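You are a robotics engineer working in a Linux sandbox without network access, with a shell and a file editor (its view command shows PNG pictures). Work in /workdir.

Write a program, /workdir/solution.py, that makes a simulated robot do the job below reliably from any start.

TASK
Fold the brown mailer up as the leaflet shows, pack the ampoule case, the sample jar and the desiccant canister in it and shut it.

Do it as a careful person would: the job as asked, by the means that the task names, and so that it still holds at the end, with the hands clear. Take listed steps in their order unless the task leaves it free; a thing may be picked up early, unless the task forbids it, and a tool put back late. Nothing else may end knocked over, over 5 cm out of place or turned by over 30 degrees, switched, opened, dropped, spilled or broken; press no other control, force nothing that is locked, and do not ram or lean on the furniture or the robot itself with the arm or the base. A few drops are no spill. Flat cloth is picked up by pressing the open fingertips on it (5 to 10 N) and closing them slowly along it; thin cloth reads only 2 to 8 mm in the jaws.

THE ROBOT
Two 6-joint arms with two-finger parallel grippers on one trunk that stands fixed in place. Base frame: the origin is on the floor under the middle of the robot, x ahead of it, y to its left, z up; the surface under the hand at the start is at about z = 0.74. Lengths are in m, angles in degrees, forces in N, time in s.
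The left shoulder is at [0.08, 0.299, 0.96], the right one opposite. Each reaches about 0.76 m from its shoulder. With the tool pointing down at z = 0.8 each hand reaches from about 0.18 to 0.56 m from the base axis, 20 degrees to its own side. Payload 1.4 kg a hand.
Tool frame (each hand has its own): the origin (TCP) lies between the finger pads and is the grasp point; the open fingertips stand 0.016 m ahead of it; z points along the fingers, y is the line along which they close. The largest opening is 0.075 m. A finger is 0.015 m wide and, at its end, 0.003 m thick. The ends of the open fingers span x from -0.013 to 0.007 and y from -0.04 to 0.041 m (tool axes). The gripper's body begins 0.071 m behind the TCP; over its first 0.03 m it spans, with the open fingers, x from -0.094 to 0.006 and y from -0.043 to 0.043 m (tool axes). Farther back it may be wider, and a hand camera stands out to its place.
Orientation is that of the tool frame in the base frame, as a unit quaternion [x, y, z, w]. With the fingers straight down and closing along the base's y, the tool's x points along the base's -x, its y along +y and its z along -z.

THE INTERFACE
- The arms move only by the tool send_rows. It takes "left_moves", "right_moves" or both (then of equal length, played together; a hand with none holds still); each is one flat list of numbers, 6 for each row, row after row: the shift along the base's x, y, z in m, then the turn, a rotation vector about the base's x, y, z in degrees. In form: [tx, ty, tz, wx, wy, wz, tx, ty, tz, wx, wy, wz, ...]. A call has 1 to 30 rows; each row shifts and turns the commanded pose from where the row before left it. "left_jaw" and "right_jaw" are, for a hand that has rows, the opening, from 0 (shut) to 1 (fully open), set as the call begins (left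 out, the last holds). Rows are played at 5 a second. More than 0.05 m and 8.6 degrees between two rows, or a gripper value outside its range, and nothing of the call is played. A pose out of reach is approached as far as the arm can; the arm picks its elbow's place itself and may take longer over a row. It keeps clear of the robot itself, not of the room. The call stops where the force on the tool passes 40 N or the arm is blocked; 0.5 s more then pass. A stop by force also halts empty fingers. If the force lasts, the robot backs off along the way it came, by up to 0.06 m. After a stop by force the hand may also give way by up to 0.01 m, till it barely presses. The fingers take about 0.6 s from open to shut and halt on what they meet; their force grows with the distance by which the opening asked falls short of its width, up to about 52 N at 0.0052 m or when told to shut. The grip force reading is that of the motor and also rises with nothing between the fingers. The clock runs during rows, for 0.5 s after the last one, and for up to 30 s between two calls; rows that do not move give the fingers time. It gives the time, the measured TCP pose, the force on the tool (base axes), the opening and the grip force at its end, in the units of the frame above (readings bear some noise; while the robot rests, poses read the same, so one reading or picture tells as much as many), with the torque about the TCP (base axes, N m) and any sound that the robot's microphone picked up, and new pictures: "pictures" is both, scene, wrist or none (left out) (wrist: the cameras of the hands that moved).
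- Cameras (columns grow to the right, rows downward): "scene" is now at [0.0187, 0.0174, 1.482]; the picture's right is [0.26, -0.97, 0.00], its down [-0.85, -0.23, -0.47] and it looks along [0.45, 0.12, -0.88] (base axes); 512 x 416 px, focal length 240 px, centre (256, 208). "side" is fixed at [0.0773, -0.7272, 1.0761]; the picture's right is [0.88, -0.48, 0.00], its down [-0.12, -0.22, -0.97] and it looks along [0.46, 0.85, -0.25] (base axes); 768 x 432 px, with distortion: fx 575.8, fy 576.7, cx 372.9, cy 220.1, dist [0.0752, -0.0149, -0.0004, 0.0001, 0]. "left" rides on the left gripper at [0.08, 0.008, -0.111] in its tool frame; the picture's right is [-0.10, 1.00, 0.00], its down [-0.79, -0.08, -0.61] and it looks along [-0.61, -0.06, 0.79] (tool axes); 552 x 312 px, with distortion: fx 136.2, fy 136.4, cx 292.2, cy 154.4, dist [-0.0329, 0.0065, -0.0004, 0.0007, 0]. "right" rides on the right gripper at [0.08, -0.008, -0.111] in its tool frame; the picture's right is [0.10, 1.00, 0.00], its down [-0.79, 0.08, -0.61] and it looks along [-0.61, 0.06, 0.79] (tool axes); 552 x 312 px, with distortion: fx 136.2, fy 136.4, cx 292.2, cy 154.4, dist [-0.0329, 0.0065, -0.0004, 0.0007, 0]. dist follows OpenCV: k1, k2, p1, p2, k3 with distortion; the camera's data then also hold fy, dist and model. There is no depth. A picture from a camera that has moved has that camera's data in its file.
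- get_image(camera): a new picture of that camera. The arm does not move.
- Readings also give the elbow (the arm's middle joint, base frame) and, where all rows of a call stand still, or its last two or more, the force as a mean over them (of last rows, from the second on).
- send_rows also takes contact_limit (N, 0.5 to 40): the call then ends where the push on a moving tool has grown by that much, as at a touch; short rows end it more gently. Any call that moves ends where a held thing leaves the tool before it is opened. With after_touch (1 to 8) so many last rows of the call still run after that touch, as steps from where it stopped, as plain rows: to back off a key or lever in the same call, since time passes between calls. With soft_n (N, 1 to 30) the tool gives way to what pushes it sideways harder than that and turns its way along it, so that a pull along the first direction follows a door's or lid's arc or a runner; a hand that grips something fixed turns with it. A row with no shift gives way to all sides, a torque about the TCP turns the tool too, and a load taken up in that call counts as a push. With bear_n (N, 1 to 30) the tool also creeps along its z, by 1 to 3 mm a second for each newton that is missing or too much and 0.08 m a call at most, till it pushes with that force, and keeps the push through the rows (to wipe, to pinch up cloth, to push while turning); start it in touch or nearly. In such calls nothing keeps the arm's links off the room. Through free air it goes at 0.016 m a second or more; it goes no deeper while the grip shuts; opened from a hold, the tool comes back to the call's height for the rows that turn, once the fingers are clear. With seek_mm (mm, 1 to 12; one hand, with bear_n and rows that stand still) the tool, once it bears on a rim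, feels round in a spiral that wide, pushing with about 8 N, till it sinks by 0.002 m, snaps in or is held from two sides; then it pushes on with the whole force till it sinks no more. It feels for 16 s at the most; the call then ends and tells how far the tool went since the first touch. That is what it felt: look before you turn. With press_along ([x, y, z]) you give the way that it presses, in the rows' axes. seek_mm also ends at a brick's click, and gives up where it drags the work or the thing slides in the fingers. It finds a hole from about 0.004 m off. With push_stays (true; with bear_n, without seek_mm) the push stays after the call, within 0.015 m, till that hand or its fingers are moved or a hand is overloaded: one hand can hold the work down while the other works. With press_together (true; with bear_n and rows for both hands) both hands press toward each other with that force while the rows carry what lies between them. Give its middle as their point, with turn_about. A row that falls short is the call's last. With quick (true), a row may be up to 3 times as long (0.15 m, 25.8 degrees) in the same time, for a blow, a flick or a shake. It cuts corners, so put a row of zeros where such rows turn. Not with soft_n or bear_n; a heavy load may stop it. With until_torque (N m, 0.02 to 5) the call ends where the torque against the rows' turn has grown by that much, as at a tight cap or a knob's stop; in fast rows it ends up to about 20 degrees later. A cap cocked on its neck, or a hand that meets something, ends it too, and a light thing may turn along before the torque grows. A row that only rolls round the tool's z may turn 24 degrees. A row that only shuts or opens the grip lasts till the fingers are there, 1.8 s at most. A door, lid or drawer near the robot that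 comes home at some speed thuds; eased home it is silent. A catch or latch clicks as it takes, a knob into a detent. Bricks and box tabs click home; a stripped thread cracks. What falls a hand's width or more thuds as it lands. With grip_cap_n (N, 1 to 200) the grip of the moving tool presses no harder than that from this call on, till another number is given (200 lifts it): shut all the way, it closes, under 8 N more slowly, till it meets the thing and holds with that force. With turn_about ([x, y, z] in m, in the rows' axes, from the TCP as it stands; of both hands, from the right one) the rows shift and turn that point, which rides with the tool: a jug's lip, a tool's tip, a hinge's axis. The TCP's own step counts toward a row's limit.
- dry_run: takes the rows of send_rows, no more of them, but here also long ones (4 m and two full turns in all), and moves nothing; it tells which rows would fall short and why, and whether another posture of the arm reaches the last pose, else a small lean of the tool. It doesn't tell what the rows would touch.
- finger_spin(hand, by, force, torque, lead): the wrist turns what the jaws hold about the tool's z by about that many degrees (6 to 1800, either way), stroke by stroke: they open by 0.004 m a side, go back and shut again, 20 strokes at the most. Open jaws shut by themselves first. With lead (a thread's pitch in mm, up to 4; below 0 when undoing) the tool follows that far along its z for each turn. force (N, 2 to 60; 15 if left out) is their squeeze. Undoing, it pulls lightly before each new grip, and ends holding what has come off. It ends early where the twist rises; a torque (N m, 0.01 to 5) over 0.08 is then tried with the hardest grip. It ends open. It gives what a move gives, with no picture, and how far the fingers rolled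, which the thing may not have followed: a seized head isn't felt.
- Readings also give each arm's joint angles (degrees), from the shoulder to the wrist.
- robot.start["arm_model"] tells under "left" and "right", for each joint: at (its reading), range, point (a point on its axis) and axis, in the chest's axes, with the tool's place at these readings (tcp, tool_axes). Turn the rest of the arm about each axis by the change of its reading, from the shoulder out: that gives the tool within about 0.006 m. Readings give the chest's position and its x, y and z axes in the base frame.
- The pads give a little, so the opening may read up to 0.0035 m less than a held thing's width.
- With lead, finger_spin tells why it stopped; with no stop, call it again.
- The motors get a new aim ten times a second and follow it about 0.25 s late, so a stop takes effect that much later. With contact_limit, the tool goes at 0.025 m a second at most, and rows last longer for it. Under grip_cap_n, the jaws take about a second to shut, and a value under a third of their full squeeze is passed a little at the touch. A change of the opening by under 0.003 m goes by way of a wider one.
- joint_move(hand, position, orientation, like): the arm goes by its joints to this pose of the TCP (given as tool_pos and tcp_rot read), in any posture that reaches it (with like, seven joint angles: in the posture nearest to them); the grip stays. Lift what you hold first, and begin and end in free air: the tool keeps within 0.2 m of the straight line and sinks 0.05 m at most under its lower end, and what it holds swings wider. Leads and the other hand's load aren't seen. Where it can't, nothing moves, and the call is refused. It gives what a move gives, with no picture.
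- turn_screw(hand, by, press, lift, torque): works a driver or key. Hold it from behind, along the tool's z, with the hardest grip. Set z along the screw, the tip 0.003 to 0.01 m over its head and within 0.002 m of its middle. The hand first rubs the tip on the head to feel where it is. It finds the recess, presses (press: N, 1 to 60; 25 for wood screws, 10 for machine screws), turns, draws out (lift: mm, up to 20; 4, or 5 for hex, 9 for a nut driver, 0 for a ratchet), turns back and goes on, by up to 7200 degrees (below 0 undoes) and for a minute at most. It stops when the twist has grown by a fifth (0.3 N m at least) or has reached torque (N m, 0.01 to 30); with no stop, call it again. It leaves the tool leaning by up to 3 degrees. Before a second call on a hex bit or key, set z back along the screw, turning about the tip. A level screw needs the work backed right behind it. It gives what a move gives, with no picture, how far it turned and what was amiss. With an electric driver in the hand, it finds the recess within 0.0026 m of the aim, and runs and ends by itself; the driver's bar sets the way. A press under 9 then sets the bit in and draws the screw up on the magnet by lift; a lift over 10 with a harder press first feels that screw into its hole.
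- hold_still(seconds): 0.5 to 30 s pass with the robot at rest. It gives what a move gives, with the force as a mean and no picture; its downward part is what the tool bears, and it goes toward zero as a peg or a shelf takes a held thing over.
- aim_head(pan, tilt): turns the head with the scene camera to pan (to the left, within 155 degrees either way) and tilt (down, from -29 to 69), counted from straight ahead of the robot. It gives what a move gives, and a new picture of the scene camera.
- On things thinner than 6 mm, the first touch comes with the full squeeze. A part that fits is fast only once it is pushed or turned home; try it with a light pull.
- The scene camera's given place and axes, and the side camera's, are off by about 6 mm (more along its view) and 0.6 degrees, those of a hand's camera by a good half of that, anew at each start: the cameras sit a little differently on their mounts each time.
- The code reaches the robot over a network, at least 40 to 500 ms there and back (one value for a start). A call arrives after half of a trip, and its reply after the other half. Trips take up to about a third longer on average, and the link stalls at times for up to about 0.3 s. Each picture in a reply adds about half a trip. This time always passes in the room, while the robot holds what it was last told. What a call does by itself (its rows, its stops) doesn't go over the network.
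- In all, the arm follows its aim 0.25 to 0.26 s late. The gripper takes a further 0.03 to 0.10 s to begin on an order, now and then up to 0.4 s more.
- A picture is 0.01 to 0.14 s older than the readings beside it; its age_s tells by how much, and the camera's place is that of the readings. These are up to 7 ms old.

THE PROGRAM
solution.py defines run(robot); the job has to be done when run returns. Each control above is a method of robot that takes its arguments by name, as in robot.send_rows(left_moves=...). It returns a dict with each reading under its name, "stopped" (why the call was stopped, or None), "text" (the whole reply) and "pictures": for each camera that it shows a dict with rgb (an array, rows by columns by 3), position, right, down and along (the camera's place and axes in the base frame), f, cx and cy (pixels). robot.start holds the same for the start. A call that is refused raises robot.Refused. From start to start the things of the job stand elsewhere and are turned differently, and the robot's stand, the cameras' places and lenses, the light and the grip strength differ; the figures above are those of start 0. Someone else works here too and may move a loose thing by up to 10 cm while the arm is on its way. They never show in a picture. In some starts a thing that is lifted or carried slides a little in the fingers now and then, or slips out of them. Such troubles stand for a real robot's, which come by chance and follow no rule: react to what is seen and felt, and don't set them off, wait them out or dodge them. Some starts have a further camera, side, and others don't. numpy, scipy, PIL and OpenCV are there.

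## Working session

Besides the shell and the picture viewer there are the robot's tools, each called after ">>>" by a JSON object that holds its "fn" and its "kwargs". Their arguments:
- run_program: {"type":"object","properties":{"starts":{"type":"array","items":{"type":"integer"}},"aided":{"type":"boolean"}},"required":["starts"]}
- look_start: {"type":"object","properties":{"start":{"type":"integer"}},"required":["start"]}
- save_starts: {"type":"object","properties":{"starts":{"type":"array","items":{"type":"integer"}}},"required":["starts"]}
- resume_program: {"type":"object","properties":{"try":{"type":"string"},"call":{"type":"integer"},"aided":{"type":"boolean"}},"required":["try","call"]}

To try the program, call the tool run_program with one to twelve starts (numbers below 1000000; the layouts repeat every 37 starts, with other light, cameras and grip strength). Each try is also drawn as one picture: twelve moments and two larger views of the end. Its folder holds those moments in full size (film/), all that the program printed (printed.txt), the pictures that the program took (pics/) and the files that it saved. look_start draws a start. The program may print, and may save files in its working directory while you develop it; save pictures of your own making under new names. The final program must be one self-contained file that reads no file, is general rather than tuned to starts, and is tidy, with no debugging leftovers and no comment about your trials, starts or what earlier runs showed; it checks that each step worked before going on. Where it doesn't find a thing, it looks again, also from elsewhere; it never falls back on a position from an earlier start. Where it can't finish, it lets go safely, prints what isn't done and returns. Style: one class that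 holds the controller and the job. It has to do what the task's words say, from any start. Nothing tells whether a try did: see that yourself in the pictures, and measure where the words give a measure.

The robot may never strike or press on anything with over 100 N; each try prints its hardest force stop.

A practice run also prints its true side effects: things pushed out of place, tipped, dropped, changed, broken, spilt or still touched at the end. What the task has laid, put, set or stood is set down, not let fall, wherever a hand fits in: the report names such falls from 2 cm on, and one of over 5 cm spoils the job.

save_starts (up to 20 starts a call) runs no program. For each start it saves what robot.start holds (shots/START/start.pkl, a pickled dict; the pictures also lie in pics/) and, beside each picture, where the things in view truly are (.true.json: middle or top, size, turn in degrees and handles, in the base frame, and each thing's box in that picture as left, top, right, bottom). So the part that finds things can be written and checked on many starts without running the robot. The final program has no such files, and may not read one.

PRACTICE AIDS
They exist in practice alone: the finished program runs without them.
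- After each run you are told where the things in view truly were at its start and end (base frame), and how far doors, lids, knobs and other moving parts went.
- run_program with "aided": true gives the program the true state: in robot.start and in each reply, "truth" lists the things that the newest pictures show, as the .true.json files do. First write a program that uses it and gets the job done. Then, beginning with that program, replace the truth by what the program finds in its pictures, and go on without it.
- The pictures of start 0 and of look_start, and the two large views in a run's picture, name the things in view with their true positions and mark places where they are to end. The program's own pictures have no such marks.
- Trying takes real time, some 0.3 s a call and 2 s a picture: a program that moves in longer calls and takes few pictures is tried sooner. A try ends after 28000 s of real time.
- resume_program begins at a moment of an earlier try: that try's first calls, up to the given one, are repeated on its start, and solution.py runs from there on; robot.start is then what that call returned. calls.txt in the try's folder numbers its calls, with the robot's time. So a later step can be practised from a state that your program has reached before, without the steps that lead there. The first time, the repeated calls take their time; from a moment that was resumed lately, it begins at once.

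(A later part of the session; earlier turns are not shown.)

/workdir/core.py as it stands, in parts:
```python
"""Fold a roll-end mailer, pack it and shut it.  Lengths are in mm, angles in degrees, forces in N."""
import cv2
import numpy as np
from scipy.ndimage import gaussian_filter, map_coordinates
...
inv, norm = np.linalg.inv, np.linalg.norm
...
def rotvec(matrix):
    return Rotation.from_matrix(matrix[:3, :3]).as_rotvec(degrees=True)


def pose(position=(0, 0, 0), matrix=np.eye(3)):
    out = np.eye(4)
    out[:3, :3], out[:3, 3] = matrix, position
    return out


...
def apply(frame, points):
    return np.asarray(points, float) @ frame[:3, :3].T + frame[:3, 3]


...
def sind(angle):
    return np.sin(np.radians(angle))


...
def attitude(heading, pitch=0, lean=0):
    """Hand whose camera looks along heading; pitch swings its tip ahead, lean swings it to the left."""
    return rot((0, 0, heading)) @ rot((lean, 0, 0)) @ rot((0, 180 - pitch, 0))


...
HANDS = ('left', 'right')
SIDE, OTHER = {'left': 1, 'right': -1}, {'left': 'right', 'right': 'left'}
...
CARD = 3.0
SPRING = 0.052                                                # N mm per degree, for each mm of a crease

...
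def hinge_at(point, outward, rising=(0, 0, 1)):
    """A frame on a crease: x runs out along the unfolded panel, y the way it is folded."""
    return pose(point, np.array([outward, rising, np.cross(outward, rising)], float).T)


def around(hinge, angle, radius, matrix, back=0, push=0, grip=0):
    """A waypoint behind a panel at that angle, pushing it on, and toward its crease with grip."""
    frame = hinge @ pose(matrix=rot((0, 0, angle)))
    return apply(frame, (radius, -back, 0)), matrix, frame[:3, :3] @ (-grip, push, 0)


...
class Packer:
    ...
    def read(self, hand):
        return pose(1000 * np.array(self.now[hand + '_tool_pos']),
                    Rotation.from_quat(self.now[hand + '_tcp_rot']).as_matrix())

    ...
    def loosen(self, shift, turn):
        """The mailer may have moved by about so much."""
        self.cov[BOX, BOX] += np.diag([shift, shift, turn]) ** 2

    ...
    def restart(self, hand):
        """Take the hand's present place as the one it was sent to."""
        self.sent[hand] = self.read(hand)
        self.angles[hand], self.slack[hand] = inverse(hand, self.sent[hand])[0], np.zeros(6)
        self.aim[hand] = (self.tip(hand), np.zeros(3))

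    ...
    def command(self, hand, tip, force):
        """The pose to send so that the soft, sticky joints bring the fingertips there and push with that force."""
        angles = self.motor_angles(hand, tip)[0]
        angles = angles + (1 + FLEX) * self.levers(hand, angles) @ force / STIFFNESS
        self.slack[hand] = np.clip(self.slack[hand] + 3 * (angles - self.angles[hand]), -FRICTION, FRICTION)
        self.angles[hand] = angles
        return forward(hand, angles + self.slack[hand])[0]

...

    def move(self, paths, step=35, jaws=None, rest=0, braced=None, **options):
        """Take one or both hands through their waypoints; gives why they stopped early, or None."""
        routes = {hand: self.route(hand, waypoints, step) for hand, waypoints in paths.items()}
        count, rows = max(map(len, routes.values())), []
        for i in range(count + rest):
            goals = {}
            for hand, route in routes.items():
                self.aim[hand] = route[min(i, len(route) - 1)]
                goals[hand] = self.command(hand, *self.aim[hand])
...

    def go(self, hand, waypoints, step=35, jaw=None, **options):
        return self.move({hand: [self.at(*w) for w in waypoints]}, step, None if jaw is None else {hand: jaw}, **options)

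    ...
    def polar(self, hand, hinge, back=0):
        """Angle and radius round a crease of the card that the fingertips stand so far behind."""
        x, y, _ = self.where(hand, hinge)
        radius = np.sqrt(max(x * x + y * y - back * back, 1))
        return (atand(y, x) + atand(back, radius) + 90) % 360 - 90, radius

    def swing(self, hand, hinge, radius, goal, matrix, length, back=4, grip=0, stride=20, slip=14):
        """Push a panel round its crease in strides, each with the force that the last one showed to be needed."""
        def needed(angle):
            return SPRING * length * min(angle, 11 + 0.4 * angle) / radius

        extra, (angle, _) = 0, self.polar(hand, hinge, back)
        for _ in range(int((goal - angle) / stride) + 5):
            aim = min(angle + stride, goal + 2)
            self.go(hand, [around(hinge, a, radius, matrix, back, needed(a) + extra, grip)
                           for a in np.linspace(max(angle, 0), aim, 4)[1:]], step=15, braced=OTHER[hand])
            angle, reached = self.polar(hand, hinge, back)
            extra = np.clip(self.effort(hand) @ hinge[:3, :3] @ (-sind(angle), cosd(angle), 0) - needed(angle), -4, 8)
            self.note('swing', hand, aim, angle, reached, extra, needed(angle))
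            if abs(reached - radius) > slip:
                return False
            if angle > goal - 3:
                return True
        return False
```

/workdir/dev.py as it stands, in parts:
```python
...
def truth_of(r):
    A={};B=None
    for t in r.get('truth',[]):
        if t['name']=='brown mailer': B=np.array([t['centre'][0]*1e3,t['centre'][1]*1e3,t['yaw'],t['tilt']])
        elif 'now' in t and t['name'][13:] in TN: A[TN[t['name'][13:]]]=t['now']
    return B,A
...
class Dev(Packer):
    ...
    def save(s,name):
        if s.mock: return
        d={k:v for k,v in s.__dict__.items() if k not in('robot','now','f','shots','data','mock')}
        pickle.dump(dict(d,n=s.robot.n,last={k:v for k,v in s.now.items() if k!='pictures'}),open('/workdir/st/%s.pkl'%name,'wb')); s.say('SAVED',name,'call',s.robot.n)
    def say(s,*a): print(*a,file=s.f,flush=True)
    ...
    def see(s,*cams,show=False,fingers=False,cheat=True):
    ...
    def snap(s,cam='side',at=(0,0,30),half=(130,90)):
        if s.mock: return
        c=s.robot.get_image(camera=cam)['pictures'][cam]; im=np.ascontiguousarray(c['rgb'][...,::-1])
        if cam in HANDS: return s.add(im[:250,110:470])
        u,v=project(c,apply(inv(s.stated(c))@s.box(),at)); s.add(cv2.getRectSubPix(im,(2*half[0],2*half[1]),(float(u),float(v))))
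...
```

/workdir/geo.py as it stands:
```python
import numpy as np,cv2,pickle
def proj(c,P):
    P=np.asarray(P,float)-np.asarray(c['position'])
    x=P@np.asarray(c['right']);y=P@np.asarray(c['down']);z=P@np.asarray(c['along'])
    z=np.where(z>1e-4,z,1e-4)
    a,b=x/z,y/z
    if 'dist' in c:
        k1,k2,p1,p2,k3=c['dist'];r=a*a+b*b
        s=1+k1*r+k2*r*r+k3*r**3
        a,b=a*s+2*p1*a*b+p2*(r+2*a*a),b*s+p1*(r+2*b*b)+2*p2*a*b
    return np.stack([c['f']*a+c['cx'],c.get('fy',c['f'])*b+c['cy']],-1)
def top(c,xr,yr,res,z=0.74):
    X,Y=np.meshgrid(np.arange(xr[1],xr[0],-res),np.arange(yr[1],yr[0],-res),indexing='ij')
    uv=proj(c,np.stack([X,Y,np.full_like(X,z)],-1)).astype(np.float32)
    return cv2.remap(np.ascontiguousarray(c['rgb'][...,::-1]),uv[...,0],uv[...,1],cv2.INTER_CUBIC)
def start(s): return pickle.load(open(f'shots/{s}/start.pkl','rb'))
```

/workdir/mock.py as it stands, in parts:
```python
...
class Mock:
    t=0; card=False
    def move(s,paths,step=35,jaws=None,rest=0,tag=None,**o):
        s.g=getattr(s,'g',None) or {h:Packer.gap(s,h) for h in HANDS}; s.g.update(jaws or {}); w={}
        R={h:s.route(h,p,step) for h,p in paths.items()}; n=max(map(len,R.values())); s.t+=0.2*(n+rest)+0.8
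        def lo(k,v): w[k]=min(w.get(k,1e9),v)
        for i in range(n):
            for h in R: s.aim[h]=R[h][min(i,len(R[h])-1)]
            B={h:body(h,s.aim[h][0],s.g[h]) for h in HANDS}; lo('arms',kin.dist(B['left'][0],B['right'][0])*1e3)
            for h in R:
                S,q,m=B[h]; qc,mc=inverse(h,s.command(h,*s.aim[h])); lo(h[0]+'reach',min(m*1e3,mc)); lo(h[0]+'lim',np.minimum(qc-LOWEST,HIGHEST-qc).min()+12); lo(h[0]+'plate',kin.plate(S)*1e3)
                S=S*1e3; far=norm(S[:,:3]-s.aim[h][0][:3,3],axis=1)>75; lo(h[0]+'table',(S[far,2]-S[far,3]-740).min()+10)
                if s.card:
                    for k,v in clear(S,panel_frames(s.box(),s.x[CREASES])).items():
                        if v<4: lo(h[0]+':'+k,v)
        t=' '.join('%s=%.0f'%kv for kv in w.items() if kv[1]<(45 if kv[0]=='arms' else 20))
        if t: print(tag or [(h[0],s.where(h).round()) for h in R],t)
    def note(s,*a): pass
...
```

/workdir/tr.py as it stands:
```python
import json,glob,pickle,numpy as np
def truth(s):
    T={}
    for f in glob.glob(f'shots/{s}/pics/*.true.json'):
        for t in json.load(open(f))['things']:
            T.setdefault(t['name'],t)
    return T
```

```bash
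cd /workdir && sed -n '1,8p;30,36p' runs/021_start36/calls.txt | cut -c1-120
python - <<'E'
s=open('/workdir/core.py').read()
s=s.replace("SPRING = 0.052                                                # N mm per degree, for each mm of a crease","SPRING = 1.15                                                 # N mm that each mm of a crease bears")
s=s.replace("return SPRING * length * min(angle, 11 + 0.4 * angle) / radius","return SPRING * length * min(angle / 12, 1) / radius")
s=s.replace("grip=0, stride=20, slip=14):","grip=0, stride=22, slip=14, extra=0):").replace("extra, (angle, _) = 0, self.polar(hand, hinge, back)","angle = self.polar(hand, hinge, back)[0]")
s=s.replace("- needed(angle), -4, 8)","- needed(angle), -1.5, 12)")
open('/workdir/core.py','w').write(s)
E
cat > exp.py <<'E'
from dev import *
STATE='/workdir/st/a1.pkl'
U=30
A=lambda lean,pitch=0,head=0:attitude(180+head,pitch,lean)
def lift(P,h,hinge,r,R,goal,push,grip):
    hinge=hinge@pose((3,-1.5,0)); out=lambda d,z,f=0,dn=0:(apply(hinge,(r+d,z,0)),R,hinge[:3,:3]@(-f,-dn,0))
    for k in range(4):
        P.go(h,[out(7,14),out(6,4),out(6,0,0,1.5),out(2,0,0,1.5),out(-1,0,2,2),out(-1,0,grip,2)],jaw=0,step=10,tag='push')
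        P.go(h,[out(-1,1,grip,0)]+[around(hinge,a,r-1-a*a/160,R,0,push*min(1,a/12),grip-a/20) for a in(1,2.5,5,10,18,26,goal)],braced=OTHER[h],tag='lift')
        a,rr=P.polar(h,hinge); P.say('   ',a,rr-r); ok=abs(rr-r+8)<9
        P.go(h,[around(hinge,a,rr+2,R),around(hinge,a,r+13,R),out(12,max(30,r*sind(a)))],tag='off',braced=OTHER[h])
        if ok or P.mock: return
def main(P):
    H=hinge_at((U,54,1.5),(0,1,0))
    lift(P,'right',H,214,A(0),36,1.5,6)
    Rr=A(55)
    P.go('right',[((U,282,14),Rr),((U,272,5),Rr),((U,250,6),Rr)],step=15,tag='under')
    P.go('right',[around(H,a,r,Rr,4,1) for a,r in((8,195),(20,195),(35,197),(50,200))],step=25,tag='up')
    P.go('right',[around(H,a,r,Rr,4,1) for a,r in((65,200),(80,200),(92,198))],step=25,tag='up')
    P.go('right',[around(H,a,r,Rr,4,0) for a,r in((75,195),(55,190),(38,180))]+[((U,150,35),Rr),((U,125,14),Rr),((U,100,16),Rr)],step=25,tag='in')
    P.snap(half=(160,110),at=(0,30,80))
    P.save('a2')
    P.swing('right',H,45,132,Rr,180)
    P.snap(half=(160,110),at=(0,30,80))
    P.now=P.robot.hold_still(seconds=12); P.note('held')
    P.go('right',[around(H,a,45,Rr,4,max(0,(a-85)/10)) for a in(110,90,70,50)]+[((U,150,30),Rr),((U,280,50),Rr)],braced='left',tag='back')
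    P.go('left',[((U,-27,3),A(-5)),((U,-27,80),A(-5)),((U,-150,120),A(0))],pictures='both',tag='free')
    P.see('scene',show=True); P.note('end'); P.save('a3')
E
python mock.py 36
```

```text
1 1.9 s send_rows
2 4.6 s send_rows
3 7.5 s send_rows
4 9.4 s send_rows
5 10.7 s send_rows
6 13.9 s send_rows
7 16.1 s send_rows
8 17.4 s send_rows
30 48.3 s hold_still
31 50.3 s send_rows
32 54.0 s send_rows
33 58.1 s send_rows
34 60.3 s send_rows
35 61.3 s send_rows
36 62.7 s send_rows
[('r', array([30., 27., 37.]))] arms=43
time 32
```

>>> {"fn": "resume_program", "kwargs": {"try": "021_start36", "call": 33, "aided": true}}

```text
start 36: the program ran to its end; ended at 110 s after 21 calls; force stops 2, the hardest at 40 N; side effects: none; picture: runs/022_start36/film.png
truly, at the start (base frame, m): brown mailer middle [0.416, 0.098, 0.741], turned -179.0 degrees; ampoule case middle [0.468, -0.249, 0.749], turned -117.0 degrees; brown mailer inside top [0.416, 0.094, 0.743], turned -179.0 degrees; sample jar middle [0.409, 0.336, 0.752], turned 157.0 degrees; desiccant canister middle [0.53, 0.244, 0.748], turned 15.0 degrees; brown mailer right lid wing middle [0.314, -0.068, 0.741], turned to 0.0 degrees (shut 90.0, open 0.0); brown mailer lid middle [0.417, -0.067, 0.741], turned to -0.0 degrees (shut 90.0, open 0.0); brown mailer tuck flap middle [0.418, -0.144, 0.741], turned to -0.0 degrees (shut 90.0, open 0.0); brown mailer right back ear middle [0.303, 0.015, 0.741], turned to 0.0 degrees (shut 90.0, open 0.0); brown mailer back wall middle [0.416, 0.015, 0.741], turned to -0.0 degrees (shut 90.0, open 0.0); brown mailer right front ear middle [0.301, 0.178, 0.741], turned to -0.0 degrees (shut 90.0, open 0.0); brown mailer right outer wall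 middle [0.293, 0.097, 0.741], turned to -0.0 degrees (shut 90.0, open 0.0); brown mailer right wall top middle [0.261, 0.096, 0.741], turned to -0.0 degrees (shut 90.0, open 0.0); brown mailer right inner wall middle [0.229, 0.096, 0.741], turned to -0.0 degrees (shut 90.0, open 0.0); brown mailer left lid wing middle [0.52, -0.066, 0.741], turned to 0.0 degrees (shut 90.0, open 0.0); brown mailer front wall middle [0.415, 0.18, 0.741], turned to 0.0 degrees (shut 90.0, open 0.0)
truly, at the end (base frame, m): brown mailer middle [0.415, 0.106, 0.741], turned -179.0 degrees; ampoule case middle [0.468, -0.246, 0.749], turned -116.0 degrees; brown mailer inside top [0.415, 0.102, 0.743], turned -179.0 degrees; sample jar middle [0.409, 0.336, 0.752], turned 157.0 degrees; desiccant canister middle [0.53, 0.244, 0.748], turned 15.0 degrees; brown mailer front wall middle [0.414, 0.162, 0.77], turned to 86.9 degrees (shut 90.0, open 0.0); brown mailer right front ear middle [0.304, 0.172, 0.768], turned to -31.5 degrees (shut 90.0, open 0.0); brown mailer left front ear middle [0.524, 0.176, 0.768], turned to -31.4 degrees (shut 90.0, open 0.0); brown mailer tuck flap middle [0.418, -0.031, 0.91], turned to -0.9 degrees (shut 90.0, open 0.0); brown mailer lid middle [0.418, 0.004, 0.841], turned to -2.4 degrees (shut 90.0, open 0.0); brown mailer right outer wall middle [0.293, 0.104, 0.742], turned to 0.6 degrees (shut 90.0, open 0.0); brown mailer right lid wing middle [0.314, 0.002, 0.842], turned to -0.0 degrees (shut 90.0, open 0.0); hose plug middle [0.44, -0.405, 0.747], turned -180.0 degrees; brown mailer right wall top middle [0.261, 0.103, 0.742], turned to -0.1 degrees (shut 90.0, open 0.0); brown mailer back wall middle [0.417, 0.04, 0.768], turned to 65.5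 degrees (shut 90.0, open 0.0); brown mailer left outer wall middle [0.538, 0.109, 0.742], turned to 0.6 degrees (shut 90.0, open 0.0)
truly, parts that move: brown mailer right lid wing turns from 90 (shut) to 0 (open) degrees: 0 at the start, 0 to 0 on the way, -0 at the end; brown mailer lid turns from 90 (shut) to 0 (open) degrees: -0 at the start, -28.4 to 24.9 on the way, -2.4 at the end; brown mailer tuck flap turns from 90 (shut) to 0 (open) degrees: -0 at the start, -0.9 to 5.2 on the way, -0.9 at the end; brown mailer right back ear turns from 90 (shut) to 0 (open) degrees: 0 at the start, 0 to 0.1 on the way, 0.1 at the end; brown mailer back wall turns from 90 (shut) to 0 (open) degrees: -0 at the start, -0 to 118.6 on the way, 65.5 at the end; brown mailer right front ear turns from 90 (shut) to 0 (open) degrees: -0 at the start, -68.2 to -0 on the way, -31.5 at the end; brown mailer right outer wall turns from 90 (shut) to 0 (open) degrees: -0 at the start, -0 to 0.8 on the way, 0.6 at the end; brown mailer right wall top turns from 90 (shut) to 0 (open) degrees: -0 at the start, -0.1 to -0 on the way, -0.1 at the end
```

```bash
cd /workdir && cat v/last.txt
```

```text
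34 push R [ 29.2 267.1   0.5] e [-0.8 -2.9  0.5] F [-0.2 -5.4 -2.5] g0.0 M415,98,-179/0 front=87 Lfe=-32 Rfe=-32 
35 lift R [ 26.  207.8 119.6] e [ -4.  -15.   -0.8] F [ 0.3 -1.1 -0.3] g0.0 M415,98,-179/0 front=87 Lfe=-32 Rfe=-32 tuck=1 
    38.42799522811953 -21.553663849428574
36 off R [ 29.7 286.8 130.8] e [-0.3  3.8 -2.2] F [ 0.1 -0.8  0.6] g0.0 M415,98,-179/0 front=87 Lfe=-32 Rfe=-32 tuck=1 
37 push R [ 31.1 267.6   0.1] e [ 1.1 -2.4  0.1] F [-0.  -5.3 -1.5] g0.0 M415,98,-179/0 front=87 Lfe=-32 Rfe=-32 tuck=1 
38 lift R [ 30.2 225.9 116.8] e [ 0.2  3.1 -3.6] F [ 0.7 -4.6  1.6] g0.0 M415,98,-179/0 back=15 front=87 Lfe=-32 lid=25 Rfe=-32 tuck=5 
    34.6683693802092 -8.621353305532296
40 off R [ 31.6 233.5 118.9] e [  1.6 -49.5  -2.9] F [-0.1  0.2 -0. ] g0.0 M414,100,-179/0 front=87 Lfe=-32 lid=5 Rfe=-32 stopped in row 3 (left hand): the force on the tool passed its limit at 40 N (the readings are from after the stop); the commanded pose is now the measured one
41 under R [ 31.6 245.2   3.6] e [ 1.6 -4.8 -2.4] F [0.2 3.2 1.6] g0.0 M414,100,-179/0 front=87 Lfe=-32 lid=7 Rfe=-32 
42 up R [ 29.  183.6 146.1] e [-1. -2. -6.] F [-0.3  0.9  2.8] g0.0 M414,100,-179/0 back=32 front=87 Lfe=-32 lid=22 Rfe=-32 tuck=3 
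43 up R [ 27.1  48.7 195.4] e [-2.9 -2.4 -4.1] F [0.6 0.6 1.1] g0.0 M414,100,-179/0 back=75 front=87 Lfe=-32 lid=22 Rfe=-32 tuck=3 
45 in R [ 28.1 163.   62.1] e [-1.9 63.  46.1] F [-0.   0.9  1. ] g0.0 M415,106,-179/0 back=28 front=87 lid=12 Rfe=-32 tuck=1 stopped in row 14 (left hand): the force on the tool passed its limit at 40 N (the readings are from after the stop); the commanded pose is now the measured one
SAVED a2 call 46
47 swing right 52.9 66.0 51.6 -0.6 4.6 F [-0.6 -3.   3.1] o [ 40.  -28.5   6.2] M415,106,-179/0 back=55 front=87 lid=24 Rfe=-32
48 swing right 88.0 94.8 55.4 -1.5 4.6 F [-0.  -2.4  0.8] o [ 40.  -28.4   6.2] M415,106,-179/0 back=82 front=87 lid=23 Rfe=-32
49 swing right 116.8 114.3 58.8 -0.3 4.6 F [-0.6 -3.6 -2.4] o [ 41.2 -29.7   5.5] M415,106,-179/0 back=102 front=87 lid=-5 Rfe=-32
50 swing right 134 129.4 61.6 0.2 4.6 F [-0.8 -3.  -3.9] o [ 40.1 -28.9   6.3] M415,106,-179/0 back=118 front=87 lid=-28 Rfe=-32
52 held M415,106,-179/0 back=119 front=87 lid=-28 Rfe=-32
53 back R [ 32.1 281.   44.5] e [ 2.1  1.  -5.5] F [1.6 1.9 4. ] g0.0 M415,106,-179/0 back=66 front=87 Lfe=-31 lid=-2 Rfe=-32 
54 free L [  29.2 -150.   113. ] e [-0.8  0.  -7. ] F [0.8 0.  5. ] g0.0 M415,106,-179/0 back=66 front=87 Lfe=-31 lid=-2 Rfe=-32 
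  see scene 258 253 [ 413.4   96.7 -179. ]
54 end M415,106,-179/0 back=66 front=87 Lfe=-31 lid=-2 Rfe=-32
SAVED a3 call 54
```

View /workdir/v/last.png

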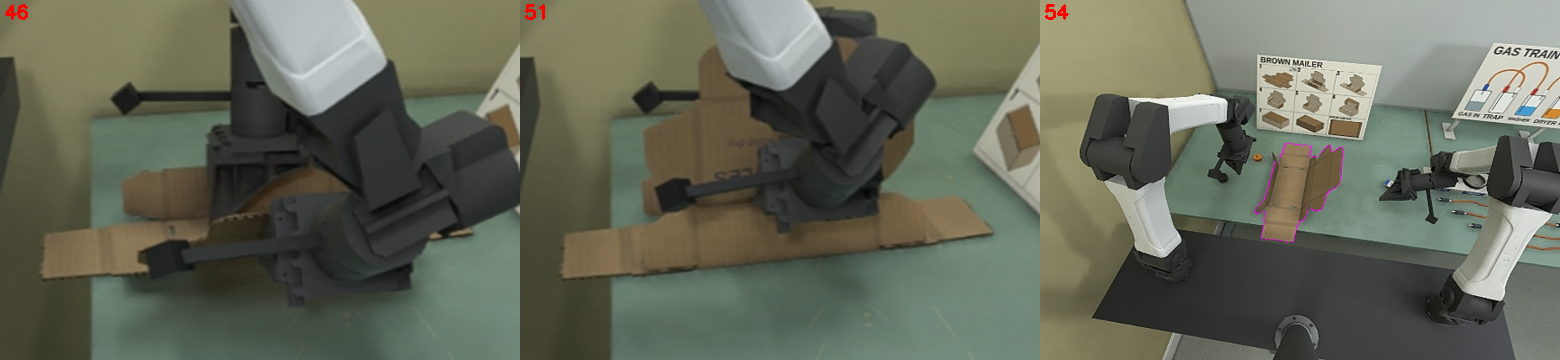

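```bash
cd /workdir && python - <<'E'
import pickle,numpy as np
from dev import *
for run,n in(('021',5),('022',33)):
  for name,k,r in pickle.load(open(f'runs/{run}_start36/log.pkl','rb')):
    n+=1
    if name=='get_image': continue
    h='right' if run=='021' and n<32 else 'left'
    if run=='021' and not(n in(6,9,19,27,28) or 33<=n<=50): continue
    print(run,n,'t%.1f'%r['time'],[a[0] for a in k if 'moves' in a],h[0],np.array(r[h+'_force']),np.array(r[h+'_wrist_torque']),np.array(r[h+'_tool_pos'])*1e3,r['stopped'] and 'STOP')
E
```

```text
021 6 t13.9 ['r'] r [ 2.3 -1.4 25.5] [ 0.  -0.  -0.1] [372.2  77.  754.1] None
021 9 t18.7 ['l', 'r'] r [ 1.  -5.5 20.4] [ 0.1 -0.  -0. ] [373.8  79.6 757.7] None
021 19 t33.5 ['l', 'r'] r [ 0.   0.5 25.3] [ 0.2 -0.1 -0.1] [372.9  75.5 753.6] None
021 27 t43.2 ['l', 'r'] r [ 1.4 -3.4 21.2] [0.2 0.1 0. ] [373.7  78.8 756.8] None
021 28 t44.6 ['l', 'r'] r [ 0.7 -1.7 20.6] [ 0.1 -0.1 -0. ] [372.6  77.6 755.6] None
021 33 t58.1 ['l'] l [-0.2  1.7 28.5] [-0.1 -0.2  0.1] [379.  126.3 756.5] None
021 34 t60.3 ['r'] l [-0.5  1.8 29.3] [-0.1 -0.1  0.1] [378.5 126.5 756.2] None
021 35 t61.3 ['r', 'l'] l [-1.   5.4 22.4] [ 0.1 -0.1 -0.1] [379.6 123.7 757.7] None
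021 36 t62.7 ['r', 'l'] l [-0.5  1.2 25.3] [-0.  -0.1 -0. ] [379.6 125.5 757.3] None
021 37 t63.9 ['r', 'l'] l [ 1.2  1.9 24.9] [-0.  -0.1  0. ] [379.6 125.4 757.3] None
021 38 t65.1 ['r', 'l'] l [ 0.5  4.7 25.6] [-0.1 -0.2  0. ] [379.6 125.  757.4] None
021 39 t66.5 ['r', 'l'] l [ 0.3  0.6 27. ] [-0.1 -0.2 -0. ] [378.4 126.9 756.3] None
021 40 t69.9 ['r'] l [ 1.5  0.3 27.4] [-0.1 -0.2  0.1] [378.2 127.1 756.2] None
021 41 t71.0 ['r', 'l'] l [-0.3  7.2 22.5] [-0.1 -0.2 -0.1] [379.6 123.3 757.4] None
021 42 t72.4 ['r', 'l'] l [ 2.8  1.7 24.8] [-0.1 -0.1  0. ] [379.3 125.3 757.2] None
021 43 t73.6 ['r', 'l'] l [ 2.5  0.3 25.1] [ 0.  -0.1  0. ] [379.3 125.4 757.2] None
021 44 t74.8 ['r', 'l'] l [ 1.3  3.6 25. ] [-0.  -0.1  0. ] [379.4 124.8 757.3] None
021 45 t76.2 ['r', 'l'] l [ 1.2  3.  24.6] [-0.  -0.1  0. ] [379.3 124.6 757.3] None
021 46 t77.9 ['r', 'l'] l [ 0.   0.4 27.5] [-0.1 -0.3  0.1] [378.4 128.1 756.4] None
021 47 t80.4 ['r'] l [ 0.1  0.4 27.7] [-0.1 -0.2  0.1] [378.9 127.9 756.6] None
021 49 t81.9 ['r'] l [ 0.2 -0.3 27.9] [-0.1 -0.2  0.1] [378.8 128.  756.6] None
021 50 t83.9 ['r'] l [ 0.   0.4 26.7] [-0.1 -0.2  0. ] [378.7 127.9 756.5] None
022 34 t59.6 ['r'] l [-0.6  1.6 28.5] [-0.  -0.1  0.1] [378.2 126.8 756.3] None
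022 35 t62.1 ['r', 'l'] l [-0.1  1.  25.2] [-0.1 -0.2 -0. ] [379.2 125.8 757.2] None
022 36 t63.5 ['r', 'l'] l [ 0.2  0.6 25.8] [-0.1 -0.2  0. ] [377.9 128.6 756.1] None
022 37 t67.5 ['r'] l [ 1.3 -0.8 26.7] [-0.1 -0.2  0. ] [377.8 128.7 756.1] None
022 38 t70.0 ['r', 'l'] l [ 0.7  0.7 25.8] [-0.1 -0.2  0. ] [379.2 126.1 757.2] None
022 39 t71.0 ['r', 'l'] l [1.5 0.1 0.6] [-0.1 -0.  -0. ] [375.8 126.8 759.1] STOP
022 40 t72.6 ['l'] l [ 1.3  0.3 29.9] [-0.1 -0.2  0.1] [374.2 127.7 756.2] None
022 41 t75.6 ['r'] l [ 1.6 -0.2 30.4] [-0.  -0.2  0.1] [374.  127.5 756.2] None
022 42 t78.0 ['r'] l [ 1.9 -0.9 30. ] [-0.1 -0.2  0.1] [374.  127.4 756.2] None
022 43 t80.2 ['r'] l [-0.9 -1.1 28.5] [-0.1 -0.2  0.1] [373.8 127.3 755.8] None
022 44 t83.6 ['r'] l [ 0.3 -0.2 -1.3] [-0.  -0.1 -0.1] [372.4 127.7 760.3] STOP
022 45 t85.2 ['l'] l [-0.1  1.4 31.6] [-0.1 -0.3  0.1] [370.6 130.6 754.9] None
022 47 t87.5 ['r', 'l'] l [ 0.9  3.8 29.2] [-0.1 -0.2  0. ] [373.2 128.7 757.4] None
022 48 t89.0 ['r', 'l'] l [ 1.9  4.2 28.8] [-0.1 -0.2 -0. ] [373.2 128.6 757.4] None
022 49 t90.2 ['r', 'l'] l [ 1.1 -0.1 28.2] [ 0.  -0.2 -0. ] [372.1 129.9 756.8] None
022 50 t91.3 ['r', 'l'] l [-0.1  1.4 28.3] [ 0.1 -0.1  0. ] [373.1 129.2 757.5] None
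022 52 t104.0 [] l [ 0.   1.7 29.1] [-0.  -0.2  0. ] [373.  129.4 757.4] None
022 53 t106.7 ['r', 'l'] l [ 1.7  0.6 30.5] [-0.1 -0.3  0.1] [370.8 131.3 756.4] None
022 54 t109.7 ['l'] l [ 4.6 -1.7 -0.6] [-0.  -0.1  0. ] [381.8 247.  870.4] None
```

```bash
cd /workdir && python - <<'E'
s=open('core.py').read()
a=s.index("    def move(self, paths"); b=s.index("    def go(self, hand")
s=s[:a]+'''    def plan_rows(self, routes, rest, braced):
        """The rows for these routes, each with the number of its waypoint; a braced hand pushes against the other."""
        rows = []
        for i in range(max(map(len, routes.values())) + rest):
            goals = {}
            for hand, route in routes.items():
                self.aim[hand] = route[min(i, len(route) - 1)]
                goals[hand] = self.command(hand, *self.aim[hand])
                if braced:
                    tip, press = self.aim[braced]
                    goals[braced] = self.command(braced, tip, press - self.aim[hand][1] * (0.5, 0.5, 0))
            steps = {h: np.r_[(goal - self.sent[h])[:3, 3] / 1000, rotvec(goal @ inv(self.sent[h]))]
                     for h, goal in goals.items()}
            parts = 1 + int(max(max(norm(s[:3]) / 0.049, norm(s[3:]) / 8.5) for s in steps.values()))
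            rows += parts * [(i, {h: s / parts for h, s in steps.items()})]
            self.sent.update(goals)
        return rows

    def move(self, paths, step=35, jaws=None, rest=0, braced=None, pictures='none', again=2, **options):
        """Take one or both hands through their waypoints; gives why they stopped early, or None."""
        routes = {hand: self.route(hand, waypoints, step) for hand, waypoints in paths.items()}
        rows = self.plan_rows(routes, rest, braced)
        for first in range(0, len(rows), 30):
            call = {h + '_moves': [float(v) for _, row in rows[first:first + 30] for v in row[h]] for h in rows[0][1]}
            call.update({h + '_jaw': gap / 75 for h, gap in (jaws or {}).items()}, **options)
            self.now = self.robot.send_rows(pictures=pictures if first + 30 >= len(rows) else 'none', **call)
            reason = self.now['stopped']
            if reason:
                holding = {h: [(tip, 0.9 * push)] for h, (tip, push) in self.aim.items() if h not in paths and push.any()}
                for hand in HANDS:
                    self.restart(hand)
                if holding and again:
                    self.move(holding, again=0)
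                row = re.search(r'row (\\d+)', reason)
                if again and row and any(f'({h} hand)' in reason for h in holding):
                    done = rows[min(first + int(row[1]) - 1, len(rows) - 1)][0]
                    rest_of = {h: route[min(done, len(route) - 1):] for h, route in routes.items()}
                    return self.move(rest_of, step, jaws, rest, braced, pictures, again - 1, **options)
                return reason
            if 'out of reach' in self.now['text']:
                for hand in paths:
                    self.restart(hand)
                return 'out of reach'
        return None

'''+s[b:]
s=s.replace('import cv2\n','import re\n\nimport cv2\n',1)
open('core.py','w').write(s)
d=open('dev.py').read()
d=d.replace("""    def move(s,paths,step=35,jaws=None,rest=0,tag=None,**o):
        why=super().move(paths,step,jaws,rest,**o)""","""    def move(s,paths,step=35,jaws=None,rest=0,*a,tag=None,**o):
        if a: s.say('  RESUMED')
        why=super().move(paths,step,jaws,rest,*a,**o)""")
open('dev.py','w').write(d)
E
cat > exp.py <<'E'
from dev import *
STATE='/workdir/st/a0.pkl'
U=30
A=lambda lean,pitch=0,head=0:attitude(180+head,pitch,lean)
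def lift(P,h,hinge,r,R,angles,push,grip,shrink=0):
    hinge=hinge@pose((3,-1.5,0)); out=lambda d,z,f=0,dn=0:(apply(hinge,(r+d,z,0)),R,hinge[:3,:3]@(-f,-dn,0))
    for k in range(4):
        P.go(h,[out(7,14),out(6,4),out(6,0,0,1.5),out(2,0,0,1.5),out(-1,0,2,2),out(-1,0,grip,2)],jaw=0,step=10,tag='push',braced=OTHER[h])
        P.go(h,[out(-1,1,grip,0)]+[around(hinge,a,r-1-shrink*(a/angles[-1])**2,R,0,push*min(1,a/14),grip) for a in angles],braced=OTHER[h],tag='lift')
        a,rr=P.polar(h,hinge); P.say('   ',a,rr-r); ok=abs(rr-r+shrink)<9
        P.go(h,[around(hinge,a,rr+2,R),around(hinge,a,r+13,R),out(12,max(30,r*sind(a)))],tag='off',braced=OTHER[h])
        if ok or P.mock: return
def main(P):
    Rr=A(45); Rl=A(-45)
    P.go('right',[((U,18,4.5),A(35)),((U,12,20),Rr),((U,12,12),Rr),((U,12,5),Rr),((U,12,5),Rr,(0,0,-18))],step=15,tag='press')
    H=hinge_at((U,-54,1.5),(0,-1,0))
    lift(P,'left',H,57,A(0),(5,12,20,27),5,9)
    lift(P,'left',H,57,A(0),(8,16,26,36,46,55),6,9)
    P.go('left',[((U,-122,14),Rl),((U,-112,6),Rl),around(H,20,46,Rl,4)],step=15,tag='under')
    P.swing('left',H,45,134,Rl,180)
    P.now=P.robot.hold_still(seconds=15); P.note('held')
    P.go('left',[around(H,a,45,Rl,4,max(0,(a-80)/14)) for a in(110,90,70)]+[((U,-85,80),Rl)],braced='right',tag='back')
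    P.go('right',[((U,12,5),Rr),((U,50,50),Rr),((U,280,50),A(0))],pictures='wrist',tag='over'); P.loosen(3,2); P.see('right')
    R=A(-3)
    P.go('left',[((U,-60,90),A(-20)),((U,-22,75),R),((U,-22,20),R),((U,-22,3),R),((U,-22,3),R,(0,0,-15))],tag='press',step=20)
    P.save('a1')
    H=hinge_at((U,54,1.5),(0,1,0))
    lift(P,'right',H,214,A(0),(1,2.5,5,10,18,26,36),1.2,4.5,8)
    Rr=A(55)
    P.go('right',[((U,282,14),Rr),((U,272,5),Rr),((U,250,6),Rr)],step=15,tag='under')
    P.go('right',[around(H,a,r,Rr,4,1) for a,r in((8,195),(20,195),(35,197),(50,200),(65,200),(80,200),(92,198))],step=30,tag='up')
    P.go('right',[around(H,a,r,Rr,4,0) for a,r in((75,195),(55,190),(38,180))]+[((U,150,35),Rr),((U,125,14),Rr),((U,95,16),Rr)],step=30,tag='in')
    P.swing('right',H,43,138,Rr,180)
    P.snap(half=(160,110),at=(0,30,80))
    P.now=P.robot.hold_still(seconds=15); P.note('held')
    P.go('right',[around(H,a,43,Rr,4,max(0,(a-80)/12)) for a in(110,90,70,50)]+[((U,150,30),Rr),((U,280,50),Rr)],braced='left',tag='back')
    P.go('left',[((U,-22,3),R),((U,-22,80),R),((U,-20,80),A(0,10))],tag='free')
    P.save('a2')
    P.go('left',[((0,0,80),A(0,0))],jaw=70)
    P.go('left',[((0,0,20),A(0)),((0,0,3),A(0)),((0,0,3),A(0),(0,0,-8))],tag='press')
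    P.go('left',[((0,0,3),A(0,0,30),(0,0,-8))],tag='turn')
    P.go('left',[((30,0,3),A(0,0,30),(4,0,-8))],tag='shift')
    P.snap('scene',half=(80,55))
E
python mock.py 36
```

```text
[('l', array([ 30., -24.,  36.]))] arms=44
[('r', array([30., 27., 35.]))] arms=37
[('r', array([30., 24., 32.]))] arms=35
time 72
```

>>> {"fn": "resume_program", "kwargs": {"try": "015_start36", "call": 5, "aided": true}}

```text
start 36: the program ran to its end; ended at 140 s after 53 calls; force stops 3, the hardest at 40 N; side effects: sample box is still touched; sample box back is still touched; picture: runs/023_start36/film.png
truly, at the start (base frame, m): brown mailer middle [0.416, 0.098, 0.741], turned -179.0 degrees; ampoule case middle [0.468, -0.249, 0.749], turned -117.0 degrees; brown mailer inside top [0.416, 0.094, 0.743], turned -179.0 degrees; sample jar middle [0.409, 0.336, 0.752], turned 157.0 degrees; desiccant canister middle [0.53, 0.244, 0.748], turned 15.0 degrees; brown mailer right lid wing middle [0.314, -0.068, 0.741], turned to 0.0 degrees (shut 90.0, open 0.0); brown mailer lid middle [0.417, -0.067, 0.741], turned to -0.0 degrees (shut 90.0, open 0.0); brown mailer tuck flap middle [0.418, -0.144, 0.741], turned to -0.0 degrees (shut 90.0, open 0.0); brown mailer right back ear middle [0.303, 0.015, 0.741], turned to 0.0 degrees (shut 90.0, open 0.0); brown mailer back wall middle [0.416, 0.015, 0.741], turned to -0.0 degrees (shut 90.0, open 0.0); brown mailer right front ear middle [0.301, 0.178, 0.741], turned to -0.0 degrees (shut 90.0, open 0.0); brown mailer right outer wall middle [0.293, 0.097, 0.741], turned to -0.0 degrees (shut 90.0, open 0.0); brown mailer right wall top middle [0.261, 0.096, 0.741], turned to -0.0 degrees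 (shut 90.0, open 0.0); brown mailer right inner wall middle [0.229, 0.096, 0.741], turned to -0.0 degrees (shut 90.0, open 0.0); brown mailer left lid wing middle [0.52, -0.066, 0.741], turned to 0.0 degrees (shut 90.0, open 0.0); brown mailer front wall middle [0.415, 0.18, 0.741], turned to 0.0 degrees (shut 90.0, open 0.0)
truly, at the end (base frame, m): brown mailer middle [0.387, 0.14, 0.741], turned -173.0 degrees; ampoule case middle [0.468, -0.249, 0.749], turned -117.0 degrees; brown mailer inside top [0.387, 0.136, 0.743], turned -173.0 degrees; sample jar middle [0.409, 0.336, 0.752], turned 157.0 degrees; desiccant canister middle [0.54, 0.277, 0.748], turned 9.0 degrees; brown mailer back wall middle [0.397, 0.058, 0.744], turned to 4.7 degrees (shut 90.0, open 0.0); brown mailer lid middle [0.407, -0.017, 0.769], turned to 21.4 degrees (shut 90.0, open 0.0); brown mailer left back ear middle [0.51, 0.074, 0.744], turned to 0.8 degrees (shut 90.0, open 0.0); brown mailer tuck flap middle [0.416, -0.087, 0.804], turned to -0.1 degrees (shut 90.0, open 0.0); brown mailer right back ear middle [0.285, 0.045, 0.744], turned to 0.8 degrees (shut 90.0, open 0.0); brown mailer left outer wall middle [0.508, 0.156, 0.742], turned to 0.1 degrees (shut 90.0, open 0.0); brown mailer front wall middle [0.376, 0.222, 0.743], turned to 2.6 degrees (shut 90.0, open 0.0); brown mailer right outer wall middle [0.265, 0.125, 0.742], turned to 0.1 degrees (shut 90.0, open 0.0); brown mailer left lid wing middle [0.509, -0.005, 0.77], turned to -0.0 degrees (shut 90.0, open 0.0); brown mailer right lid wing middle [0.305, -0.031, 0.77], turned to 0.8 degrees (shut 90.0, open 0.0); brown mailer left wall top middle [0.54, 0.16, 0.742], turned to -0.1 degrees (shut 90.0, open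 0.0)
truly, parts that move: brown mailer right lid wing turns from 90 (shut) to 0 (open) degrees: 0 at the start, 0 to 0.8 on the way, 0.8 at the end; brown mailer lid turns from 90 (shut) to 0 (open) degrees: -0 at the start, -0.3 to 43.9 on the way, 21.4 at the end; brown mailer tuck flap turns from 90 (shut) to 0 (open) degrees: -0 at the start, -0.1 to 5.3 on the way, -0.1 at the end; brown mailer right back ear turns from 90 (shut) to 0 (open) degrees: 0 at the start, 0 to 0.8 on the way, 0.8 at the end; brown mailer back wall turns from 90 (shut) to 0 (open) degrees: -0 at the start, -0 to 75.2 on the way, 4.7 at the end; brown mailer right front ear turns from 90 (shut) to 0 (open) degrees: -0 at the start, -0 to 0.3 on the way, 0.3 at the end; brown mailer right outer wall turns from 90 (shut) to 0 (open) degrees: -0 at the start, -0 to 0.7 on the way, 0.1 at the end; brown mailer right wall top turns from 90 (shut) to 0 (open) degrees: -0 at the start, -0.1 to -0 on the way, -0.1 at the end
```

```bash
cd /workdir && cat v/last.txt
```

```text
6 press R [34.6  8.9  5. ] e [ 4.6 -3.1  0. ] F [  0.1   1.2 -19.8] g0.0 M415,99,-179/0  
7 push L [  29.  -112.5   -0.1] e [-1.   0.5 -0.1] F [ 0.3  8.9 -1.5] g0.0 M415,98,-179/0  
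8 lift L [ 24.3 -62.4  33.5] e [-5.7 44.5  8. ] F [-0.3  0.2  0.3] g0.0 M415,96,-179/0  
    80.89843478467355 -23.107365989979094
9 off L [  28.5 -126.2   52.8] e [-1.5 -0.2 -3.5] F [0.1 0.2 0.8] g0.0 M415,96,-179/0  
10 push L [  28.8 -110.4   -0.1] e [-1.2  2.6 -0.1] F [-0.1  8.5 -2.5] g0.0 M415,96,-179/0  
11 lift L [ 25.8 -61.7  34.3] e [-4.2 45.2  8.9] F [-0.8  0.2 -0.4] g0.0 M415,95,-179/0  
    82.25111224345812 -22.345833518099766
12 off L [  33.  -128.5   54.3] e [ 3.  -2.5 -2.2] F [0.1 0.4 2.5] g0.0 M415,95,-179/0  
13 push L [  31.1 -108.9   -0.1] e [ 1.1  4.1 -0.1] F [ 0.   8.  -1.1] g0.0 M415,94,-179/0  
14 lift L [ 26.2 -61.1  34.4] e [-3.8 45.8  8.9] F [-0.9  0.1 -0.8] g0.0 M415,94,-179/0  
    83.26730443921366 -22.407676281298592
15 off L [  32.9 -127.5   54.2] e [ 2.9 -1.5 -2.5] F [-0.1  0.2  1.9] g0.0 M415,94,-179/0  
16 push L [  31.2 -108.4   -0.1] e [ 1.2  4.6 -0.1] F [-0.1  7.9 -1.5] g0.0 M415,94,-179/0  
17 lift L [ 25.1 -61.4  33.1] e [-4.9 45.5  7.7] F [-0.6  0.  -0. ] g0.0 M415,93,-179/0  
    82.41973808858796 -23.631720429789702
18 off L [  34.7 -127.8   53.4] e [ 4.7 -1.8 -3.1] F [-0.1  0.2  3.1] g0.0 M415,93,-179/0  
19 push L [  31.  -107.6   -0.1] e [ 1.   5.4 -0.1] F [-0.1  7.7 -1.5] g0.0 M415,93,-179/0  
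20 lift L [ 25.2 -46.7  48.5] e [-4.8 42.4  2.6] F [-0.   0.3 -1.3] g0.0 M415,93,-179/0 front=2 
    102.01420749091528 -7.4403882400536006
21 off L [  31.  -127.4   54.1] e [ 1.  -1.4 -1.6] F [-0.1  0.3  0.4] g0.0 M415,93,-179/0 front=2 
22 under L [ 35.5 -96.9  10.7] e [ 5.5  1.7 -2.8] F [-0.1 -1.3  1.4] g0.0 M415,93,-179/0 front=2 
23 swing left 39.3 62.6 45.2 -1.5 4.6 F [-0.4 -1.   1.4] o [37.5  3.6  6. ] M415,93,-179/0 front=2
24 swing left 84.6 96.4 49.0 -1.5 4.6 F [-0.4 -0.5  0.3] o [37.5  3.7  6.2] M415,93,-179/0 front=2
25 swing left 118.4 124.6 49.2 -1.5 4.6 F [-0.3 -0.3 -0.1] o [37.7  3.8  5.7] M415,93,-179/0 front=2
26 swing left 136 143.7 44.2 -1.5 4.6 F [-0.  -0.9  0.7] o [37.6  4.   6. ] M415,93,-179/0 front=2
27 held M415,93,-179/0 front=2
28 back L [ 30.2 -87.1  80.8] e [ 0.2 -2.1  0.8] F [-0.5  1.3 -0.8] g0.0 M415,93,-179/0 front=2 
29 over R [ 32.3 281.   48. ] e [ 2.3  1.  -2. ] F [ 0.2 -0.   1.8] g0.0 M415,93,-179/0 front=2 
  see right 219 171 [ 413.8   91.4 -178.8]
30 press L [ 33.9 -21.    5.3] e [3.9 1.  2.3] F [ -0.5  -0.2 -15.5] g0.0 M414,93,-179/0 front=2 
SAVED a1 call 30
31 push R [ 32.  266.9   0.3] e [ 2.  -3.1  0.3] F [-0.3 -3.7 -1.9] g0.0 M415,93,-179/0 front=2 
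32 lift R [ 28.4 206.9 120. ] e [ -1.6 -15.9  -0.5] F [ 0.2 -0.6 -0.1] g0.0 M415,93,-179/0 front=2 tuck=1 
    38.66880302014022 -21.99125976710684
33 off R [ 29.7 282.2 130.5] e [-0.3 -0.8 -3.2] F [-0.   0.2  1.1] g0.0 M415,93,-179/0 front=2 tuck=1 
34 push R [ 31.9 267.5   0. ] e [ 1.9 -2.5  0. ] F [-0.  -3.7 -1.2] g0.0 M414,93,-179/0 front=2 tuck=1 
35 lift R [ 31.3 225.8 118.3] e [ 1.3  3.  -2.2] F [ 0.2 -4.9 -0. ] g0.0 M414,93,-179/0 back=15 front=2 lid=26 tuck=5 
    35.02138565491316 -7.868961043427163
  RESUMED
38 off R [ 29.6 281.5 121.1] e [-0.4 -1.5 -1.8] F [0.2 0.5 0.8] g0.0 M414,93,-179/0 front=2 lid=5 
39 under R [ 29.1 249.9   4.1] e [-0.9 -0.1 -1.9] F [-0.1 -0.2 -0.6] g0.0 M414,93,-179/0 front=2 lid=7 
40 up R [ 27.9  47.5 198.4] e [-2.1 -3.6 -1.1] F [0.6 1.  0.1] g0.0 M415,93,-179/0 back=75 front=2 lid=22 tuck=3 
  RESUMED
  RESUMED
45 in R [  7.6 113.3  43.9] e [-22.4  18.3  27.9] F [ -2.  -17.5 -11.6] g0.0 M415,151,-174/0 front=2 lid=44 
46 swing right 60.7 79.0 51.3 -1.5 4.8 F [ 0.7 -0.   2.2] o [ 34.6 -41.5   5. ] M415,150,-174/0 back=28 front=2 lid=29
47 swing right 101.0 99.6 37.5 -1.5 4.8 F [ 1.3 -2.2  2.2] o [ 34.8 -41.7   4.9] M415,150,-174/0 back=35 front=2 lid=27
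48 swing right 121.6 110.8 31.3 2.0 4.8 F [-0.  -7.1 -0.3] o [ 34.5 -42.1   4.8] M415,150,-174/0 back=36 front=2 lid=25
49 swing right 132.8 169.7 25.0 -1.5 4.8 F [0.2 0.2 3.7] o [ 34.5 -42.    5. ] M415,150,-174/0 back=38 front=2 lid=30
51 held M415,150,-174/0 back=38 front=2 lid=31
52 back R [ 24.8 280.9  43.6] e [-5.2  0.9 -6.4] F [2.8 2.5 3.4] g0.0 M415,150,-174/0 back=18 front=2 lid=24 
53 free L [ 27.4 -12.5  75.5] e [-2.6  7.5 -4.5] F [ 1.  -1.9  3.2] g0.1 M415,145,-174/0 back=17 front=2 lid=23 
SAVED a2 call 53
55 press L [-4.3  6.6  5.8] e [-4.3  6.6  2.8] F [ 0.4 -1.1 -8.1] g70.4 M415,146,-173/0 back=3 front=3 lid=23 
56 turn L [-20.1   1.    6.6] e [-20.1   1.    3.6] F [ 3.3  0.3 -5.7] g70.3 M415,146,-173/0 back=4 front=3 lid=22 
57 shift L [9.7 6.8 7.6] e [-20.3   6.8   4.6] F [ 6.3 -0.2 -7.8] g70.3 M387,140,-173/0 back=5 front=3 lid=21 
```

```bash
cd /workdir && python - <<'E'
import pickle,numpy as np
from dev import *
n=5
for name,k,r in pickle.load(open(f'runs/023_start36/log.pkl','rb')):
    n+=1
    if 35<=n<=45:
        B,A=truth_of(r)
        print(n,'t%.1f'%r['time'],{a[0]:len(k[a])//6 for a in k if 'moves' in a},'L',np.array(r['left_force']),np.array(r['left_tool_pos'])*1e3,'R',np.array(r['right_tool_pos'])*1e3,np.array(r['right_force']),B,{a:b for a,b in A.items() if a in('back','lid','tuck')},(r['stopped'] or '')[:32])
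        if n==41: print(r['text'][:1500])
E
```

```text
35 t91.1 {'r': 9, 'l': 9} L [ 1.7  1.  16.2] [379.3 115.7 758.4] R [ 386.4 -126.9  875.4] [-2.6 -5.5 -2.2] [ 414.   93. -179.    0.] {'tuck': 5.3, 'back': 14.7, 'lid': 25.6} 
36 t92.1 {'r': 4, 'l': 4} L [2.3 0.2 0.5] [377.7 117.  759.8] R [ 383.5 -130.3  876.4] [-2.9 -2.1 -0.9] [ 414.   93. -179.    0.] {'back': -0.0, 'tuck': 0.4, 'lid': 5.1} stopped in row 2 (left hand): th
37 t93.3 {'l': 3} L [ 2.5 -1.6 19.2] [379.4 119.  757.9] R [ 383.6 -130.2  876.5] [-1.8 -1.1 -0.1] [ 414.   93. -179.    0.] {'back': 0.0, 'tuck': 0.4, 'lid': 5.2} 
38 t94.5 {'r': 3, 'l': 3} L [ 0.6 -1.1 20.5] [379.3 119.  757.9] R [ 390.1 -187.   878.1] [4.8 1.9 0.5] [ 414.   93. -179.    0.] {'back': 0.0, 'tuck': 0.4, 'lid': 5.2} 
39 t97.5 {'r': 12} L [ 1.9 -1.5 19.8] [379.3 119.  757.9] R [ 388.6 -173.5  754.6] [ 3.8 -2.2 -3.3] [ 414.   93. -179.    0.] {'tuck': 0.4, 'lid': 7.2, 'back': 0.0} 
40 t100.7 {'r': 13} L [ 0.8 -2.1 19.5] [379.3 119.1 757.9] R [382.4  34.1 958. ] [-2.  -2.4  0.7] [ 415.   93. -179.    0.] {'tuck': 3.4, 'back': 75.1, 'lid': 22.2} 
41 t103.6 {'r': 13} L [-0.1 -0.6  1.1] [377.4 126.8 760.7] R [389.9 -81.7 807.2] [ 2.6  0.3 -1.6] [ 417.  112. -178.    0.] {'tuck': 1.0, 'lid': 12.2, 'back': 23.7} stopped in row 12 (left hand): t
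time: 103.6
left_tool_pos: [0.3774, 0.1268, 0.7607]
left_tcp_rot: [-0.004, 0.999, 0.002, -0.037]
left_force: [-0.1, -0.6, 1.1]
left_wrist_torque: [0.01, 0.06, -0.03]
left_finger_gap: 0.0001
left_finger_force: 0.1
left_joint angles: [24.9, 46.2, 0.0, 92.8, 44.9, 88.4, 25.4]
left_elbow: [0.2531, 0.2108, 1.1434]
right_tool_pos: [0.3899, -0.0817, 0.8072]
right_tcp_rot: [0.018, 0.869, 0.495, -0.002]
right_force: [2.6, 0.3, -1.6]
right_wrist_torque: [0.05, 0.03, 0.01]
right_finger_gap: 0.0
right_finger_force: 38.2
right_joint angles: [11.3, 41.7, 0.0, 113.2, 5.4, 32.8, 24.5]
right_elbow: [0.2511, -0.2623, 1.1572]
right joints allow a turn about the tool's z of: [90.0, -150.0]
chest position: [-0.0, 0.0001, 0.96]
chest axes: [[1.0, 0.0, 0.0], [0.0, 1.0, 0.0], [0.0, 0.0, 1.0]]
head pan, tilt: [9.6, 59.8]
stops so far: 2, the hardest at 40 N
stopped in row 12 (left hand): the force on the tool passed its limit at 40 N (the readings are from after the stop); the commanded pose is now the measured one
42 t104.8 {'l': 3} L [-0.1  4.4 19.8] [379.2 124.6 758.4] R [390.3 -82.  806.9] [ 2.1  0.1 -0.8] [ 417.  112. -178.    0.] {'tuck': 1.0, 'lid': 12.1, 'back': 23.7} 
43 t106.1 {'r': 3} L [-0.3  1.2  0.7] [376.8 138.2 760.8] R [398.4 -46.9 804.7] [ 1.6  0.5 -0.1] [ 416.  146. -176.    0.] {'tuck': 0.7, 'lid': 21.5, 'back': 15.9} stopped in row 3 (left hand): th
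44 t107.3 {'l': 3} L [-1.1  4.7 18.2] [378.8 132.7 758.8] R [399.9 -48.3 802.7] [ 1.  -1.1  0.7] [ 416.  146. -176.    0.] {'tuck': 0.7, 'lid': 21.0, 'back': 16.0} 
45 t108.3 {'r': 2} L [-0.6  4.8 16.8] [378.3 135.4 759. ] R [403.1 -30.9 797.2] [ -1.6 -17.2  13.3] [ 415.  151. -174.    0.] {'lid': 43.9, 'tuck': 0.4, 'back': -0.0} 
```

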